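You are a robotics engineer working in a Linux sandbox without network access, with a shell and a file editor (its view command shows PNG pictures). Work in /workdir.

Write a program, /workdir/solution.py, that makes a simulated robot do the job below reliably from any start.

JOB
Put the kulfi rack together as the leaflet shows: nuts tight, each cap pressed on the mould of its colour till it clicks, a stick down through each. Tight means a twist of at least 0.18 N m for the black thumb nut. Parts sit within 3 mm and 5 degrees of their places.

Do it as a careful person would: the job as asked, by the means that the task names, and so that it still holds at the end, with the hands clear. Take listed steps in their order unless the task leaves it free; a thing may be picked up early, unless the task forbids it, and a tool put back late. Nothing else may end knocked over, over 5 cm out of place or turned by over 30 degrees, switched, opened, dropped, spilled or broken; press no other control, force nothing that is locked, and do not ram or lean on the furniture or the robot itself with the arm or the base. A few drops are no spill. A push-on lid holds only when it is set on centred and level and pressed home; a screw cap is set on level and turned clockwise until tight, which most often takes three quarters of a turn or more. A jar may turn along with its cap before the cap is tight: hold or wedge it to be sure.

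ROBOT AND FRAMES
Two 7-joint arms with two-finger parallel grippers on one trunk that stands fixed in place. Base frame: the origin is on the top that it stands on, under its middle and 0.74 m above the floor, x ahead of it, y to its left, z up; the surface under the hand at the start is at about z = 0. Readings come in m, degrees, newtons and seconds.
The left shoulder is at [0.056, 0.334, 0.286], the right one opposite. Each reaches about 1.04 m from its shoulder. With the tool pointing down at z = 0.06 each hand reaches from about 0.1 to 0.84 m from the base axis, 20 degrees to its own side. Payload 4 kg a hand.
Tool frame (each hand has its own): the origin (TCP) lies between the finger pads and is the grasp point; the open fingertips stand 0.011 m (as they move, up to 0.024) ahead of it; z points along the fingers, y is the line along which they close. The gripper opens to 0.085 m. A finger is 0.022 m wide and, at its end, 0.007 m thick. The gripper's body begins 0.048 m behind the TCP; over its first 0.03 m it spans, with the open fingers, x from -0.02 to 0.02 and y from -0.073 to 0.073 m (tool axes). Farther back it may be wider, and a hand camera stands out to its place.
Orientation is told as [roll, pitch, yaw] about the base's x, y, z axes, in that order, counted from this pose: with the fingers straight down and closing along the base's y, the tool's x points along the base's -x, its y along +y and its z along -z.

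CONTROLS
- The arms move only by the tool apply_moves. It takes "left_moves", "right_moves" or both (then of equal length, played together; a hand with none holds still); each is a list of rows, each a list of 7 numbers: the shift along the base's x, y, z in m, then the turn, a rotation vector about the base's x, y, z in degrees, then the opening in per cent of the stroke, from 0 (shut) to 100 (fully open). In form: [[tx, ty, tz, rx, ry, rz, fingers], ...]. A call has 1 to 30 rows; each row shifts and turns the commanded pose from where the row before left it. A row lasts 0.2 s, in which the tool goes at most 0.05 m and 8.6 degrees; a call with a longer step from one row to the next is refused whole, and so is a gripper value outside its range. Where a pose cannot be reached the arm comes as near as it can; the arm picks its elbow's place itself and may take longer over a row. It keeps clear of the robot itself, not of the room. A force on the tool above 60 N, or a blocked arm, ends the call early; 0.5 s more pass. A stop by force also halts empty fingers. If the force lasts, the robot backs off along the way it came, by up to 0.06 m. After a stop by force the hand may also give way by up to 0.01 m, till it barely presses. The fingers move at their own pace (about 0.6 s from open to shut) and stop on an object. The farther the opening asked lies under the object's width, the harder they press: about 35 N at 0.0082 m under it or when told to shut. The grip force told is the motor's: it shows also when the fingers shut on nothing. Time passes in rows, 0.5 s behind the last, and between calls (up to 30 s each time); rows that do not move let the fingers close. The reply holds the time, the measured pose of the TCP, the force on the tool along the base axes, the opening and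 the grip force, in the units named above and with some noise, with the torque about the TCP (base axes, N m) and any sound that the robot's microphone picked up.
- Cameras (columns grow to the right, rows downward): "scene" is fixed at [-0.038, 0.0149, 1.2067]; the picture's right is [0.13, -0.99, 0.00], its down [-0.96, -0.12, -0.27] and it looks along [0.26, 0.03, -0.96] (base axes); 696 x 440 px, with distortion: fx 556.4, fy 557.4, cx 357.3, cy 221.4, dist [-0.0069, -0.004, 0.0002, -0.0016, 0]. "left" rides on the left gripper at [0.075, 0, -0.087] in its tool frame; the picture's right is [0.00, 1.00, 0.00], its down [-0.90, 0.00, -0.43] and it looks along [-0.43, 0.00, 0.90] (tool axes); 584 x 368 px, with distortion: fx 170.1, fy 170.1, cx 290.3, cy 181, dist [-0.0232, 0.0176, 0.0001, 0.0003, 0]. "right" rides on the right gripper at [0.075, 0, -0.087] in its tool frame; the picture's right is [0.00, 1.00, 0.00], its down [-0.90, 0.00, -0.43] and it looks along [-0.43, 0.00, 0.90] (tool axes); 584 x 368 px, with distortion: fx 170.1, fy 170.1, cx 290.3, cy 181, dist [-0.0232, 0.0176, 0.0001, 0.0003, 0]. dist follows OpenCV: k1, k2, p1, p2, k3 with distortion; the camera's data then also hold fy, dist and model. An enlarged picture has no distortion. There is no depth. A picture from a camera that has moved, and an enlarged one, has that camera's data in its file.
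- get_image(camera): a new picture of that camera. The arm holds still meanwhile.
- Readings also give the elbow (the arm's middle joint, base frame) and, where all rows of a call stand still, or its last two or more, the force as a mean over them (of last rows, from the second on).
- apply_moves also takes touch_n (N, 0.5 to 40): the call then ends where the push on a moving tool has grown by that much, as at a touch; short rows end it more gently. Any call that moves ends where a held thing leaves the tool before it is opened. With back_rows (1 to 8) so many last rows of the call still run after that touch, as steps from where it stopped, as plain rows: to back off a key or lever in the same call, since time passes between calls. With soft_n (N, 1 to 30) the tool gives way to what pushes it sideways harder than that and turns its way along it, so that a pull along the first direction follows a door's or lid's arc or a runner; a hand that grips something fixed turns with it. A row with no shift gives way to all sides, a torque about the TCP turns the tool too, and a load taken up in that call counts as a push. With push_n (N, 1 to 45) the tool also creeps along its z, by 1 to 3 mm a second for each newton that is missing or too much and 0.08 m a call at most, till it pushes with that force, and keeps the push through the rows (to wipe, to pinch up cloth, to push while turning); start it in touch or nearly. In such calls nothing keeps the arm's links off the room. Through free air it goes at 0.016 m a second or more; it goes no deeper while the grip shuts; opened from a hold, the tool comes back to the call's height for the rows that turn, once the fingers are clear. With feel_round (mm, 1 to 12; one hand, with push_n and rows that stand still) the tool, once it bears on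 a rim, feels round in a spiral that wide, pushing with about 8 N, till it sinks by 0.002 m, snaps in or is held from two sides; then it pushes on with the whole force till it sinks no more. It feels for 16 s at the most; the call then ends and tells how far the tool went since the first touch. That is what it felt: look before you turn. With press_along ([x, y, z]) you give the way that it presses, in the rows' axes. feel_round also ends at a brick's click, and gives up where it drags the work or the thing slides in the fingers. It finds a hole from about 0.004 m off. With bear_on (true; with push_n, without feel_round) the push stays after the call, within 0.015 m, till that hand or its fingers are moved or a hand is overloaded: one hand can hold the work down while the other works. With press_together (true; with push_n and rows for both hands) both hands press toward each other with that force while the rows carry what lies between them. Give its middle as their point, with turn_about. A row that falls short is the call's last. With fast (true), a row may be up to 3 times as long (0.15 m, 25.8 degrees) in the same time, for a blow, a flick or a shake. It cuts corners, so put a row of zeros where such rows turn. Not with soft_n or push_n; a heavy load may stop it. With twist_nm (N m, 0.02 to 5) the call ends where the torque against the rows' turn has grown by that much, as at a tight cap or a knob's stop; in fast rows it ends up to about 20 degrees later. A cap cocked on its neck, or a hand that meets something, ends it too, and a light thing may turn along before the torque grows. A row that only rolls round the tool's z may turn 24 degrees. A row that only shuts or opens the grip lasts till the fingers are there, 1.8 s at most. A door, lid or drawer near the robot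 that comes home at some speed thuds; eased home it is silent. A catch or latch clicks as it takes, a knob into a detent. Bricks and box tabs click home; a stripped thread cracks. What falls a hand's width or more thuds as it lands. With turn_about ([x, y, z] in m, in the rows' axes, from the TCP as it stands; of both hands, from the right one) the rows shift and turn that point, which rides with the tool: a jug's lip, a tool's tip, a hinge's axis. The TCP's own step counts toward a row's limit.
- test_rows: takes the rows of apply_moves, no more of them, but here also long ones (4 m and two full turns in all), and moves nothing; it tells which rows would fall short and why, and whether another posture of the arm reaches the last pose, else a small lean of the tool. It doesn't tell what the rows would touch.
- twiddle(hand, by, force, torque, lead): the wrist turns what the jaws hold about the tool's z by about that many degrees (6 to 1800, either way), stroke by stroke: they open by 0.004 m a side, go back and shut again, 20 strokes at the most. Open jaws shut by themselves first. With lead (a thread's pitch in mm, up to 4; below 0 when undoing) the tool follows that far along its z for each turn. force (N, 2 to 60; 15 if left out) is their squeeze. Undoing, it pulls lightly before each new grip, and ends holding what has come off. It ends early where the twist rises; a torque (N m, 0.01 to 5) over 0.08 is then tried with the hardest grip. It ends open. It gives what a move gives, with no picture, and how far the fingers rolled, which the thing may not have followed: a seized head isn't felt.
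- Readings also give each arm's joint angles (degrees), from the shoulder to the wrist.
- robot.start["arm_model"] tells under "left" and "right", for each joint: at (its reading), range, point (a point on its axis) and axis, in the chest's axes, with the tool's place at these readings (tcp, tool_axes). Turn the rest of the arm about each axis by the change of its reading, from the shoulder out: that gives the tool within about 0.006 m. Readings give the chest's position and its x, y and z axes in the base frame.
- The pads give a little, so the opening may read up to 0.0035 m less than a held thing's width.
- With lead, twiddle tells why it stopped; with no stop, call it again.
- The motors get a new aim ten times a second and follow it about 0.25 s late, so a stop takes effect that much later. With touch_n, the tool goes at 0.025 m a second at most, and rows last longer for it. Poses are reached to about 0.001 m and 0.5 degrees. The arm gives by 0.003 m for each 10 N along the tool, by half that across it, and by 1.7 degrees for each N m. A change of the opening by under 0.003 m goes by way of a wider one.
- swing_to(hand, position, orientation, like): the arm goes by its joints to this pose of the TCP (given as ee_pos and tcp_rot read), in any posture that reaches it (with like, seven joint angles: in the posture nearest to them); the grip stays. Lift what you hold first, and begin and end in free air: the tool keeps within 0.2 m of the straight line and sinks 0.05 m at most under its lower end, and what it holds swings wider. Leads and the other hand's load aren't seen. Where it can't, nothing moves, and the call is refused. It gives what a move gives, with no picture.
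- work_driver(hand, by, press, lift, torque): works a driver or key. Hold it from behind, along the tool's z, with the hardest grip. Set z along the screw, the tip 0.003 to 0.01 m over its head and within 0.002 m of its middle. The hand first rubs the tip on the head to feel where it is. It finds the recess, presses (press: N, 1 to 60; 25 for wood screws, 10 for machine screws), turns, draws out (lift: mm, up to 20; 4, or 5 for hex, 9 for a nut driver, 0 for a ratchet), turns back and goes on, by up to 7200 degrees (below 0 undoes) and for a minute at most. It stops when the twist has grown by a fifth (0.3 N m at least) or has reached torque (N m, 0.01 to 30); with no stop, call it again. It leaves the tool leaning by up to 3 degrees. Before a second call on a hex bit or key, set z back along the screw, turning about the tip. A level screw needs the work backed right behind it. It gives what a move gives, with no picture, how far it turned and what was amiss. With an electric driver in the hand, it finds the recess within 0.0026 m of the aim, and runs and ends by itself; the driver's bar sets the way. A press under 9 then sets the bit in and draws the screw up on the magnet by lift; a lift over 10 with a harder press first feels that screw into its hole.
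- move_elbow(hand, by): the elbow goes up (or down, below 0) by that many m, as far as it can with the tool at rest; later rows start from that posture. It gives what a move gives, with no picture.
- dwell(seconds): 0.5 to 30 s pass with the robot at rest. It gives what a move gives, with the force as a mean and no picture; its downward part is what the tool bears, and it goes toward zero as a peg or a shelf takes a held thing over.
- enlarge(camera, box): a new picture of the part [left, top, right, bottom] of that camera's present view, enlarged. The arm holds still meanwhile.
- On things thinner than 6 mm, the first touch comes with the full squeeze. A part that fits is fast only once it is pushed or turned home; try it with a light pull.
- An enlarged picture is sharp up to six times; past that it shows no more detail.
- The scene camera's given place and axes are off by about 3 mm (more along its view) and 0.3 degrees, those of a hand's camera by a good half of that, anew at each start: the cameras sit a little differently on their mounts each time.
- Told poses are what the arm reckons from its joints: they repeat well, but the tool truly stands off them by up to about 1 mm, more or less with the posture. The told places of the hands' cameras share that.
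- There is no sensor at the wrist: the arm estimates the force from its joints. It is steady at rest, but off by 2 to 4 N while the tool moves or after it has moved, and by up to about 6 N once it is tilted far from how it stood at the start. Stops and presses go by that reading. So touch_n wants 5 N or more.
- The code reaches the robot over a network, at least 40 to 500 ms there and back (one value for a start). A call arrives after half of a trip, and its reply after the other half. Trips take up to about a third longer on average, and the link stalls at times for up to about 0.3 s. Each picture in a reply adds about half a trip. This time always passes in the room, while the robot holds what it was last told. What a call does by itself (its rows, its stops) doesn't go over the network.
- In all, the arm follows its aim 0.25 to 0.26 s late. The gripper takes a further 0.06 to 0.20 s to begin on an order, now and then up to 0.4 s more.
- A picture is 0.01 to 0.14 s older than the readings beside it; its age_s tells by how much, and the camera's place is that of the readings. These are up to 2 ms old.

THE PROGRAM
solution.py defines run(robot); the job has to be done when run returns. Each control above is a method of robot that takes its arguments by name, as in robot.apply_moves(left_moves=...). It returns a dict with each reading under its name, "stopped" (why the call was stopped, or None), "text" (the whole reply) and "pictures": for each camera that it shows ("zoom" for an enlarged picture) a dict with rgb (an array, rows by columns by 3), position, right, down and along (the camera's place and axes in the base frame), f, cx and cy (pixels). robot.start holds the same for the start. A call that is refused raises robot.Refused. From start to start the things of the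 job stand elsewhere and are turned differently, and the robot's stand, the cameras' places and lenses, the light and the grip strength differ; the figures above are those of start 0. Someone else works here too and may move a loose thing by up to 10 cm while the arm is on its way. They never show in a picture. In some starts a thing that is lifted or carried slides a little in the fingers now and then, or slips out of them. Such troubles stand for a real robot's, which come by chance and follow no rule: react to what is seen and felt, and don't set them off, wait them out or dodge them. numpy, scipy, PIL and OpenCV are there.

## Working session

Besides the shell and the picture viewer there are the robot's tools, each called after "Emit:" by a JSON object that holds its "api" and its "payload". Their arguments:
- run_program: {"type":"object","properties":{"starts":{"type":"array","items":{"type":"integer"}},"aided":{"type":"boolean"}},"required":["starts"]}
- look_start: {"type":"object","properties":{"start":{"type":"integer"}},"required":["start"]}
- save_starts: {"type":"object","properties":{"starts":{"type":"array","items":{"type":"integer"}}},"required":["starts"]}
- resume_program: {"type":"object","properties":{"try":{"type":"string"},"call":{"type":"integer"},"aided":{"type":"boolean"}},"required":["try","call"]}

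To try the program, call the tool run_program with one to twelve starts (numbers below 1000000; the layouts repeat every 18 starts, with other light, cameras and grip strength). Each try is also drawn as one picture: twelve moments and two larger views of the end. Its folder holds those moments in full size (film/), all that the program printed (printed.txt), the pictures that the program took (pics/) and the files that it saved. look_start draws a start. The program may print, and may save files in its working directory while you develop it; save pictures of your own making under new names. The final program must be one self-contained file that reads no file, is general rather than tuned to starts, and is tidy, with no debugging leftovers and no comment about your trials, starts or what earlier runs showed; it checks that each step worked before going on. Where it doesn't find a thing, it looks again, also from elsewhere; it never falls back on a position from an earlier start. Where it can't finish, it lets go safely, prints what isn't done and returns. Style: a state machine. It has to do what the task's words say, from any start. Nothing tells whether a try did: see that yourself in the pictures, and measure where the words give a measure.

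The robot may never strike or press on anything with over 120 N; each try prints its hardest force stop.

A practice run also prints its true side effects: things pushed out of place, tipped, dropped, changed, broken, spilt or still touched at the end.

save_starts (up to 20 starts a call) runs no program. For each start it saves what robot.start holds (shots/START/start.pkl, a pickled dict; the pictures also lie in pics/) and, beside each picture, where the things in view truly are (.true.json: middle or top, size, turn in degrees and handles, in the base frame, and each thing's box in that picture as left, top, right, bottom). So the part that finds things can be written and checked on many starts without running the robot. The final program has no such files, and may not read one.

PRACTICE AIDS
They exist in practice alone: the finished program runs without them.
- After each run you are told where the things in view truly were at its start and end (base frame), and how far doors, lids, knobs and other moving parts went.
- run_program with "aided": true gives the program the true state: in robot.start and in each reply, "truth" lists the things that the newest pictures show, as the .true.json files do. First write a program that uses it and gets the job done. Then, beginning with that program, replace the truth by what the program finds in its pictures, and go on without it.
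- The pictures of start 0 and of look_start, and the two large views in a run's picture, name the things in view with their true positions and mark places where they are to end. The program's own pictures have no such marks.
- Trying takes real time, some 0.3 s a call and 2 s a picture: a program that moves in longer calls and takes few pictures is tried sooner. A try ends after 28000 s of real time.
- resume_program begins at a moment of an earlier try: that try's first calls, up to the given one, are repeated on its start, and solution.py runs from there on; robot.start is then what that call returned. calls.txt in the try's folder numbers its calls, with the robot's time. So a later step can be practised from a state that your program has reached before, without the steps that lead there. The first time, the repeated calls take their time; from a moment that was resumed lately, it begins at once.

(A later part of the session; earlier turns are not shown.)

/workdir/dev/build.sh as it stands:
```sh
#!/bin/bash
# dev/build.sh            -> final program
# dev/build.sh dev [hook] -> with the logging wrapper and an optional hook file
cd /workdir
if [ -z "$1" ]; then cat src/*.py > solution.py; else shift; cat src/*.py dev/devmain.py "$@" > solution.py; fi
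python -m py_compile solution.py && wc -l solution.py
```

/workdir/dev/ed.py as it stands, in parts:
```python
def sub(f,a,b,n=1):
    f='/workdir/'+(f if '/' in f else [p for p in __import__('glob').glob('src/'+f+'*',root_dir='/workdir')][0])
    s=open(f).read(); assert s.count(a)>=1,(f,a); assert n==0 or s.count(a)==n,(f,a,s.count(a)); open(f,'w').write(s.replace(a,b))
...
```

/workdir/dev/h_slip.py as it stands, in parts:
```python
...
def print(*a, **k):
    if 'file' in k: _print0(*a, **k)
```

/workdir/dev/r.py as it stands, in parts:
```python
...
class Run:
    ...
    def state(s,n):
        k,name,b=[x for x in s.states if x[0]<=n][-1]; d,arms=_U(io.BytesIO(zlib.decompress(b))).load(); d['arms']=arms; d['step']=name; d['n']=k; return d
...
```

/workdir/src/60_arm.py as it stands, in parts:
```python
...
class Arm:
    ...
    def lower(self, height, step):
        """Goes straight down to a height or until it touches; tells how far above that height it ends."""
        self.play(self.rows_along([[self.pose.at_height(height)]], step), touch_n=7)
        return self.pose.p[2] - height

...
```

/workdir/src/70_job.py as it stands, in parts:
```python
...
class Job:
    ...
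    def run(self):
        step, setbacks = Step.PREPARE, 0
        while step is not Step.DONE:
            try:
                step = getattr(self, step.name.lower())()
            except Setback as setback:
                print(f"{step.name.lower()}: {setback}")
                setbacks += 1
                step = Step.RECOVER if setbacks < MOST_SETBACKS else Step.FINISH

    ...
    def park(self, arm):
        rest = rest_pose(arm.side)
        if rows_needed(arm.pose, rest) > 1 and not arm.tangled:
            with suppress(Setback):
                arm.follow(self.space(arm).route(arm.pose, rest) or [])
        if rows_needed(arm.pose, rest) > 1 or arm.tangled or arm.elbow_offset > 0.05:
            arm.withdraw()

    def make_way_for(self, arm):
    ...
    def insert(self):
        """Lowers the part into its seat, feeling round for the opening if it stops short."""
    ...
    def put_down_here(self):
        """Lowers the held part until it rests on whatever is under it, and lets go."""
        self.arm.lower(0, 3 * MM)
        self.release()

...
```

```bash
cd /workdir && cat src/55_plan.py src/60_arm.py; cat dev/devmain.py
```

```text
# ---------------------------------------------------------------------------------------- grasp planning

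LEANS = sorted(range(-175, 181, 5), key=abs)
WIDEST_LEAN = 67  # of the hand from upright
SPARE = 4 * MM


def grip_on(hold, lean):
    """A part's pose in the tool frame, for a hand that leans so far from the part's axis."""
    R = hand_axes(0, lean)
    pad_corner = 5 * MM + 6 * MM * abs(R[0, 2]) + (hold.depth - 5 * MM) * abs(R[2, 2])
    height = hold.high - hold.bite + pad_corner if abs(lean) <= 60 else (hold.low + hold.high) / 2
    return Pose(X * hold.aside + Z * height - R[:, 2] * (fingertip(hold.width) - hold.depth), R).inverse


def hand_poses(shape, pose, grip):
    """The tool poses that hold a part at a pose with the fingers closing level."""
    if not shape.period:
        pose = Pose(pose.p, turn(Z * heading(pose.axis)) @ turn(Y * pose.tilt))
    spins = (0, 180) if shape.period or abs(wrap(pose.tilt, 180)) > 15 else range(0, 360, 15)
    tools = [pose @ flat(0, 0, yaw=spin) @ grip.inverse for spin in spins]
    return [tool for tool in tools if 180 - tool.tilt < WIDEST_LEAN]


def hand_pose(shape, pose, grip, like):
    """The tool pose that holds a part at a pose and is turned least from another."""
    if shape.period:
        return min(hand_poses(shape, pose, grip), key=lambda tool: norm(offset(like, tool)[3:]), default=like)
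    R = turn_onto(like.R @ grip.axis, pose.axis) @ like.R
    return Pose(pose.p - R @ grip.p, R)


def off_the_floor(tool, width, floor):
    """The tool pose, raised where the fingertips would touch the floor."""
    return tool.shifted(Z * max(0, floor + MM - tool(pads(width).corners)[:, 2].min()))


def turning_cost(a, b):
    return norm(offset(a, b)[3:]) / 200


@dataclass
class Move:
    """A part's way to its seat or, where it has to be taken anew first, to a free spot on the table."""
    cost: float
    side: str
    part: Thing
    hold: Hold
    lean: float
    grip: Pose
    source: Pose
    pick: Pose
    place: Pose
    spot: Pose = None


class Planner:
    """Chooses the arm and the grasp for one part."""

    def __init__(self, table, part, shunned):
        self.table, self.part, self.shape, self.shunned = table, part, part.shape, shunned
        self.spaces = {(side, hold): Space(table, side, hold.width + OPEN_BY, [part], spare=SPARE)
                       for side in SIDES for hold in part.shape.holds}
        self.grasps, self.can_reach = cache(self.grasps), cache(self.can_reach)

    def move_to(self, goal):
        """The move to the goal, else to a spot from where there is one; else a fallen part is taken into the open."""
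        now = self.part.pose
        best = self.best_move(now, goal, seating=True)
        # A nut is worth taking anew where that makes it much easier to turn.
        limit = np.inf if not best else best.cost - 2 if self.shape is NUT else 0
        for spot in self.free_spots if limit > 2 else ():
            if best and spot.tilt > (best.spot or goal).tilt + 10:
                break
            move = self.best_move(now, spot, seating=False)
            onward = move and self.best_move(spot, goal, seating=True)
            if onward and onward.cost < limit:
                return move
            if move and not best and (spot.tilt < now.tilt - 30 or now.tilt > 20 and self.can_right(spot)):
                best = move
        return best

    def redirect(self, move, goal):
        """The move of a part that is held already: to the goal if there is one and it can be, else to a free spot."""
        space = self.spaces[move.side, move.hold]
        for end in [goal] * bool(goal and not move.spot) + self.free_spots:
            places = self.ranked(space, hand_poses(self.shape, end, move.grip), end is goal and self.shape is NUT)
            for _, place in sorted(places, key=lambda place: place[0] + turning_cost(move.place, place[1]))[:3]:
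                option = replace(move, place=place, spot=None if end is goal else end)
                if self.can_carry(option, self.part.pose @ move.grip.inverse):
                    return option
        return None

    @cached_property
    def free_spots(self):
        """Poses in which the part can stand, or else lie, between the arms and far from everything."""
        shape = self.shape
        grid = np.array(list(product(np.arange(0.14, 0.5, 0.02), np.arange(-0.5, 0.5, 0.02))))
        spans = np.array([norm(grid - shoulder(side)[:2]) for side in SIDES])
        things = KDTree(next(iter(self.spaces.values())).points[:, :2])
        room = things.query(grid)[0]
        free = (room > 0.04) & (spans.min(axis=0) > 0.28) & [not self.table.covered(np.r_[spot, 0]) for spot in grid]
        merits = free * (1 + room.clip(0, 0.06 + shape.radius) - 0.2 * spans.max(axis=0).clip(0.5))
        spots = []
        while len(spots) < 8 and merits.max() > 0:
            spots.append(grid[merits.argmax()])
            merits[norm(grid - spots[-1]) < 0.1] = 0
        poses = [shape.resting(x, y, 0, yaw, tilt) for tilt, (x, y) in product(shape.set_downs, spots)
                 for yaw in range(0, 360 if tilt % 180 else shape.period or 1, 45)]
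        return [pose for pose in poses if things.query(pose(shape.skin)[:, :2])[0].min() > 0.015]

    def can_right(self, pose):
        """Whether a part that lies so can be put down more upright."""
        return any(self.best_move(pose, spot, seating=False) for spot in self.free_spots if spot.tilt < pose.tilt - 30)

    def best_move(self, source, goal, seating):
        screwing = seating and self.shape is NUT
        sources = [source]
        if self.shape is STICK and source.tilt > 30:
            sources.append(source @ Pose(2 * STICK.middle, turn(Y * 180)))  # its ends are alike
        best = None
        for lean, (side, hold), source in product(LEANS, self.spaces, sources):
            # A hand that leans with its camera on top sees little of a large part.
            extra = 1.5 * self.shape.holds.index(hold) + max(0, lean) * self.shape.radius
            least = extra + (abs(abs(lean) - source.tilt) + abs(abs(lean) - goal.tilt)) / 10
            if seating and not self.seats_well(hold, lean) or best and least > best.cost:
                continue
            space, picks = self.spaces[side, hold], self.grasps(side, hold, lean, source, False)
            moves = [Move(extra + a + b + turning_cost(pick, place), side, self.part, hold, lean, grip_on(hold, lean),
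                          source, pick, place, None if seating else goal)
                     for a, pick in picks for b, place in self.grasps(side, hold, lean, goal, screwing)]
            for move in sorted(moves, key=lambda move: move.cost)[:2 if best else 4]:
                better = not best or move.cost < best.cost
                if better and self.can_reach(space, move.pick) and self.can_carry(move, move.pick):
                    best = move
        return best

    def seats_well(self, hold, lean):
        """Whether a hand that holds the part so has the seat in view, and can turn a nut on it."""
        if self.shape is NUT:
            return hold is NUT.holds[0] and -25 <= lean <= 20
        return (-55 if self.shape is STICK else -WIDEST_LEAN) <= lean <= 20

    def grasps(self, side, hold, lean, pose, screwing):
        tools = hand_poses(self.shape, pose, grip_on(hold, lean)) if hold.leans[0] <= abs(lean) <= hold.leans[1] else []
        return self.ranked(self.spaces[side, hold],
                           [off_the_floor(tool, hold.width, self.table.floor(tool.p)) for tool in tools], screwing)

    def ranked(self, space, tools, screwing):
        """The tool poses that the arm can take, each with its cost."""
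        costs = []
        for tool in tools:
            cost = space.cost(tool, screwing)
            if cost < np.inf:
                cost += sum(0.4 + 2 * (rows_needed(tool, bad) < 3) for side, bad in self.shunned if side == space.side)
                costs.append((cost, tool))
        return costs

    def can_reach(self, space, pick):
        return space.route(rest_pose(space.side), space.above(pick)) is not None

    def can_carry(self, move, start):
        laden = Space(self.table, move.side, move.hold.width, [self.part], (self.shape, move.grip), SPARE)
        return laden.route(laden.above(start), laden.above(move.place)) is not None


# ---------------------------------------------------------------------------------------------- the arms

class Setback(Exception):
    """A step has not worked out; the job goes on from a safe state."""


class Link:
    """Calls the robot, and keeps its newest readings and what it has heard."""

    def __init__(self, robot):
        self.robot = robot
        self.readings = dict(robot.start)
        self.heard = ""

    def call(self, name, **arguments):
        try:
            reply = getattr(self.robot, name)(**arguments)
        except self.robot.Refused as refusal:
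            raise Setback(f"{name} was refused: {refusal}") from refusal
        self.readings.update(reply)
        self.heard += str(reply.get("heard") or "")
        return reply


class Arm:
    def __init__(self, link, side):
        self.link, self.side = link, side
        self.lens = link.robot.start["pictures"][side]
        self.eye_offset = np.zeros(3)  # where the camera truly is, from its told place, on the tool's axes
        self.eye_support = 0
        self.opening = STROKE

    def reading(self, name):
        return np.array(self.link.readings[f"{self.side}_{name}"])

    @property
    def pose(self):
        return tool_pose(self.link.readings, self.side)

    @property
    def elbow_offset(self):
        """How far the elbow is from its highest place, which the ways are planned for."""
        return norm(self.reading("elbow") - arm_links(self.side, self.pose)[1])

    @property
    def tangled(self):
        return self.elbow_offset > 0.2 or abs(self.reading("joint angles")[2]) > 100

    @property
    def holding(self):
        return self.reading("gripper_force") > 4 and self.reading("width") > self.opening + 1.5 * MM

    # Rows go from the measured pose, so what the arm falls short of its aim is made up for in the next move.

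    def row(self, step=(0,) * 6):
        return [*map(float, step), float(100 * self.opening / STROKE)]

    def rows_along(self, legs, step=0.046):
        """Rows through each leg's poses, with a rest between legs so that no corner is cut."""
        rows, at = [], self.pose
        for leg in legs:
            for pose in leg:
                count = int(0.97 * rows_needed(at, pose, step)) + 1
                rows += [self.row(offset(at, pose) / count)] * count
                at = pose
            rows.append(self.row())
        return rows[:-1]

    def rows_screwing(self, angle, step=23.5):
        """Rows that turn the hand clockwise round a nut: an upright hand only rolls, a leaning one swings."""
        tool = self.pose
        if tool.tilt < 177.5:
            angles = np.linspace(0, angle, int(abs(angle) / min(step, 8)) + 2)
            return self.rows_along([[screwed(tool, part) for part in angles[1:]]])
        count = int(abs(angle) / step) + 1
        return [self.row(np.r_[0, 0, 0, tool.axis * angle / count])] * count

    def rows_opening(self, opening):
        self.opening = np.clip(opening, 0, STROKE)
        return [self.row()]

    def play(self, rows, **guards):
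        """Plays the rows and tells whether one of the guards ended them."""
        for first in range(0, len(rows), 30):
            stopped = self.link.call("apply_moves", **{f"{self.side}_moves": rows[first:first + 30]}, **guards)["stopped"]
            if stopped and not (guards and "asked" in stopped or "feel_round" in guards):
                raise Setback(f"the {self.side} arm was stopped: {stopped}")
            if stopped:
                return True
        return False

    def set_fingers(self, opening):
        self.play(self.rows_opening(opening))

    def follow(self, legs):
        """Goes along a way, raising the elbow whenever the turns have swung it aside, and checks that it arrives."""
        rows = self.rows_along(legs)
        for first in range(0, len(rows), 16):
            self.play(rows[first:first + 16])
            if self.elbow_offset > 0.14 and self.pose.p[2] > TRAVEL_HEIGHT:
                self.link.call("move_elbow", hand=self.side, by=0.3)
        if legs and rows_needed(self.pose, legs[-1][-1]) > 0.4:
            raise Setback(f"the {self.side} arm fell short")

    def go(self, pose):
        self.follow([[pose]])

    def approach(self, pose):
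        """Goes to a pose among the things, slowly enough to stop at a touch."""
        if all(self.play(self.rows_along([[pose]], 10 * MM), touch_n=12) for _ in range(2)):
            raise Setback(f"the {self.side} hand has met something")

    def settle(self, pose, tolerance):
        """Goes to a pose and corrects until it is there, sideways, within the tolerance."""
        self.go(pose)
        for _ in range(6):
            error = offset(self.pose, pose)
            if norm(error[:2]) < tolerance and abs(error[2]) < 2 * tolerance and norm(error[3:]) < 0.7 * tolerance / MM:
                return
            self.play([self.row(0.6 * error)])
        if norm(self.pose.p - pose.p) > 2.5 * MM:
            raise Setback(f"the {self.side} arm did not settle")

    def lower(self, height, step):
        """Goes straight down to a height or until it touches; tells how far above that height it ends."""
        self.play(self.rows_along([[self.pose.at_height(height)]], step), touch_n=7)
        return self.pose.p[2] - height

    def sink(self, height, allowed):
        """Tells whether it gets down to within so much of a height; a touch is believed only where it gets no farther."""
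        before, left = np.inf, self.lower(height, 4 * MM)
        while allowed < left < before - MM:
            before, left = left, self.lower(height, 1.5 * MM)
        return left < allowed

    def withdraw(self):
        """Draws back from under the shelf, then goes to its resting place by the joints, ending with the elbow up."""
        start, rest = self.pose, rest_pose(self.side)
        self.play(self.rows_along([[start.at_height(max(start.p[2], 0.2))], [tucked_pose(self.side, start)]]))
        angles = Rotation.from_matrix(rest.R @ hand_axes(0).T).as_euler("xyz", degrees=True)
        self.link.call("swing_to", hand=self.side, position=rest.p.tolist(), orientation=angles.tolist(),
                       like=joint_angles(self.side, rest).tolist())

    def picture_of(self, points):
        """An enlarged picture that takes in these points, given in the tool frame, as far as the camera can."""
        local = EYE.local(points)
        pixels = local[:, :2] / np.maximum(local[:, 2:], 0.02) * self.lens["f"] + (self.lens["cx"], self.lens["cy"])
        pixels = pixels.clip((70, 0), np.subtract(self.lens["rgb"].shape[1::-1], (70, 30)))
        middle, half = (pixels.max(axis=0) + pixels.min(axis=0)) / 2, np.maximum(np.ptp(pixels, axis=0) / 2, 31)
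        box = np.r_[middle - half, middle + half].clip(0, self.lens["rgb"].shape[1::-1] * 2)
        return self.link.call("enlarge", camera=self.side, box=box.tolist())["pictures"]["zoom"]

    def view(self, points=None):
        """A view of these points and a little round them, or of all that lies under the hand."""
        tool = self.pose
        if points is None:
            points = tool([(0.22, -0.29, 0.27), (-0.24, 0.29, 0.27), (0.22, 0.29, 0.27)])
        points = tool.local(points)
        picture = self.picture_of(np.vstack([points + (8 * MM, 8 * MM, 0), points - (8 * MM, 8 * MM, 0)]))
        view = View(picture, self.side, Pose(tool.R @ self.eye_offset))
        return view.without(robot_solids(self.link.readings, self.side))

    def true_camera(self):
        """Finds where the camera sits from the look of the open finger pads, unless they have shown well before."""
        if self.eye_support < FOUND:
            shape = pads(float(self.reading("width")))
            views = [View(self.picture_of(np.vstack(pad)), self.side, self.pose.inverse) for pad in shape.solids]
            match = fit(Thing(shape, "dark"), Pose(), views, (6, 6, 6), (0, 0, 0))
            if match.support > max(self.eye_support, FAINT):
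                self.eye_offset, self.eye_support = -match.pose.p, match.support


# ======================================================================================= DEV WRAPPER
import pickle, time, traceback, base64, zlib, io
np.set_printoptions(precision=1, suppress=True, linewidth=200)
NM = {v: k for k, v in list(globals().items()) if isinstance(v, Shape)}
_LOG = None
def log(*a):
    global _LOG
    if _LOG is None: _LOG = open('log.txt', 'w')
    print(*a, file=_LOG, flush=True)
_print = print
def fp(p): return f"{np.round(p.p*1000,1)} yaw {p.yaw:.1f} tilt {p.tilt:.1f}"
class _P(pickle.Pickler):
    def persistent_id(s, o):
        if isinstance(o, Shape): return NM[o]
        if isinstance(o, type) and globals().get(o.__name__) is o: return o.__name__
class _U(pickle.Unpickler):
    def persistent_load(s, n): return globals()[n]
def dump_state(job):
    f = io.BytesIO(); d = {k: v for k, v in job.__dict__.items() if k not in ('link', 'arms')}
    _P(f).dump((d, {s: {k: v for k, v in a.__dict__.items() if k not in ('link', 'lens')} for s, a in job.arms.items()})); return zlib.compress(f.getvalue())
def load_state(job, b):
    d, arms = _U(io.BytesIO(zlib.decompress(b))).load(); job.__dict__.update(d)
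    for s in arms: job.arms[s].__dict__.update(arms[s])
class Rec:
    def __init__(s, robot):
        s.r = robot; s.start = robot.start; s.Refused = robot.Refused; s.n = 0; s.f = open('rec.pkl', 'wb'); s.truth = None; s.t = 0
        s.put('start', {}, robot.start)
    def put(s, name, kw, r):
        r = dict(r); r['pictures'] = {c: {k: v for k, v in p.items() if k != 'rgb'} for c, p in r.get('pictures', {}).items()}
        pickle.dump((s.n, name, kw, r), s.f); s.f.flush()
    def __getattr__(s, name):
        def f(**kw):
            s.n += 1
            try: r = getattr(s.r, name)(**kw)
            except s.Refused as e:
                s.put(name, kw, {'refused': str(e)}); raise
            s.put(name, kw, r); s.t = r.get('t', s.t)
            if r.get('truth'): s.truth = r['truth']
            g = {k: v for k, v in kw.items() if not k.endswith('_moves')}
            if name not in ('enlarge', 'get_image') and (r.get('stopped') or r.get('heard') or g):
                h = kw.get('hand') or ('left' if 'left_moves' in kw else 'right')
                log(f"    #{s.n} {name} {g if name=='apply_moves' else ''} -> {fp(tool_pose(r,h))} F {r[h+'_contact_force']} w {r[h+'_width']} g {r[h+'_gripper_force']} q3 {r[h+'_joint angles'][2]} heard {r.get('heard')} stop {(r.get('stopped') or '')[:150]}")
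            return r
        return f
REC = None
def vs_truth(thing, pose):
    if not (REC and REC.truth): return ''
    T = REC.truth['things'] if isinstance(REC.truth, dict) else REC.truth
    m = pose(thing.shape.middle); t = min(T, key=lambda t: norm(m - t['centre']))
    return f"| {t['name']} err {np.round((m - t['centre'])*1000,1)} tilt {t.get('tilt')}" if norm(m - t['centre']) < .03 else '| no truth near'
def _wrap(cls, name, after):
    old = getattr(cls, name)
    def f(self, *a, **k):
        t0 = time.process_time(); r = old(self, *a, **k); after(self, r, time.process_time() - t0, *a, **k); return r
    setattr(cls, name, f)
_fit = fit; _quiet = [0]
def fit(thing, start, views, shift, swing, others=(), frame=None):
    m = _fit(thing, start, views, shift, swing, others, frame)
    if not _quiet[0]: log(f"      #{REC.n if REC else 0} fit {NM.get(thing.shape,'pads')} {thing.look} {shift} s {m.support:.2f} n {m.shown} d {np.round((m.pose(thing.shape.middle)-start(thing.shape.middle))*1000,1)} {fp(m.pose)} {vs_truth(thing, m.pose)}")
    return m
_review = Table.review
def review(self, views, *a, **k):
    before = {t: (t.found, t.pose) for t in self.things}; _quiet[0] += 1; t0 = time.process_time()
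    try: r = _review(self, views, *a, **k)
    finally: _quiet[0] -= 1
    for t in self.things:
        if before[t] != (t.found, t.pose) or not t.found:
            _quiet[0] += 1; s = follow_up(t, t.pose, views, self.others(t)).support if t.found else 0; _quiet[0] -= 1
            log('    review', NM[t.shape], t.look, f"{fp(t.pose)} s {s:.2f}" if t.found else 'MISSING')
    log(f'    review took {time.process_time()-t0:.1f}')
    return r
Table.review = review
_examine = Table.examine
def examine(self, part, lead, views):
    _quiet[0] += 1; t0 = time.process_time()
    try: r = _examine(self, part, lead, views)
    finally: _quiet[0] -= 1
    log(f'    #{REC.n} examine {len(views)}v lead {np.round(lead*1e3)} {time.process_time()-t0:.0f}s', f'mid {np.round(part.middle*1e3)} tilt {part.pose.tilt:.0f} {vs_truth(part, part.pose)}' if r else 'NOTHING')
    return r
Table.examine = examine
_wrap(Planner, 'move_to', lambda s, m, dt, *a: log(f"    plan {dt:.1f}s", m and f"{m.side} cost {m.cost:.1f} w {m.hold.width} pick {fp(m.pick)} place {fp(m.place)} spot {m.spot and fp(m.spot)}"))
def _step(name):
    old = getattr(Job, name)
    def f(self):
        log(f"[{REC.t:.0f}s #{REC.n}] {name.upper()} {self.seat.name if self.seat else ''}")
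        pickle.dump((REC.n, 'STATE', name, dump_state(self)), REC.f)
        if HOOK:
            r = HOOK(self, name)
            if r: return r
        try: return old(self)
        except Setback as e:
            log('  !! SETBACK', e, {s: a.reading('joint angles').tolist() for s, a in self.arms.items()}); _print(f'[{REC.t:.0f}s #{REC.n}]', end=' '); raise
    setattr(Job, name, f)
for _s in Step:
    if _s is not Step.DONE: _step(_s.name.lower())
HOOK = None; RESUME = None
def run(robot):
    global REC
    REC = Rec(robot)
    try:
        if RESUME:
            REC.start = dict(REC.start, pictures={s: dict(f=170.1, cx=290.3, cy=181., rgb=np.zeros((368, 584, 3))) for s in SIDES})
            job = Job(REC); load_state(job, base64.b64decode(RESUME[1])); job.prepare = lambda: Step[RESUME[0].upper()]
        else: job = Job(REC)
        job.run()
    except Exception:
        log(traceback.format_exc()); _print(traceback.format_exc()[-900:])
    _print('t', REC.t, 'calls', REC.n, 'cpu', round(time.process_time()))
```

```bash
cd /workdir && cat dev/ed.py && python - <<'E'
import sys; sys.path.insert(0,'dev')
from ed import *
sub('60','''    """A step has not worked out; the job goes on from a safe state."""
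''','''    """A step has not worked out; the job goes on from a safe state."""


TROUBLES = (Setback, ValueError, LookupError, cv2.error)  # a picture that shows too little can make a calculation fail
''')
sub('70','''            except Setback as setback:
                print(f"{step.name.lower()}: {setback}")''','''            except TROUBLES as trouble:
                print(f"{step.name.lower()}: {trouble}")''')
sub('70','''        with suppress(Setback):
            if self.laden:
                self.put_down_here()
        for arm in self.arms.values():
            with suppress(Setback):''','''        with suppress(*TROUBLES):
            if self.laden:
                self.put_down_here()
        for arm in self.arms.values():
            with suppress(*TROUBLES):''')
E
dev/build.sh dev && OMP_NUM_THREADS=1 python dev/smoke.py 8 | tail -15; df -h /workdir | tail -1; du -sh runs
```

```text
def sub(f,a,b,n=1):
    f='/workdir/'+(f if '/' in f else [p for p in __import__('glob').glob('src/'+f+'*',root_dir='/workdir')][0])
    s=open(f).read(); assert s.count(a)>=1,(f,a); assert n==0 or s.count(a)==n,(f,a,s.count(a)); open(f,'w').write(s.replace(a,b))
def between(f,a,b,new):
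    f='/workdir/'+(f if '/' in f else [p for p in __import__('glob').glob('src/'+f+'*',root_dir='/workdir')][0])
    s=open(f).read(); i=s.index(a); j=s.index(b,i+1) if b else len(s); open(f,'w').write(s[:i]+new+s[j:])
2050 solution.py
The kulfi rack is put together.
t 361.39999999998804 calls 480 cpu 28
/dev/vda        252G  5.1G   77G   7% /
3.5G	runs
```

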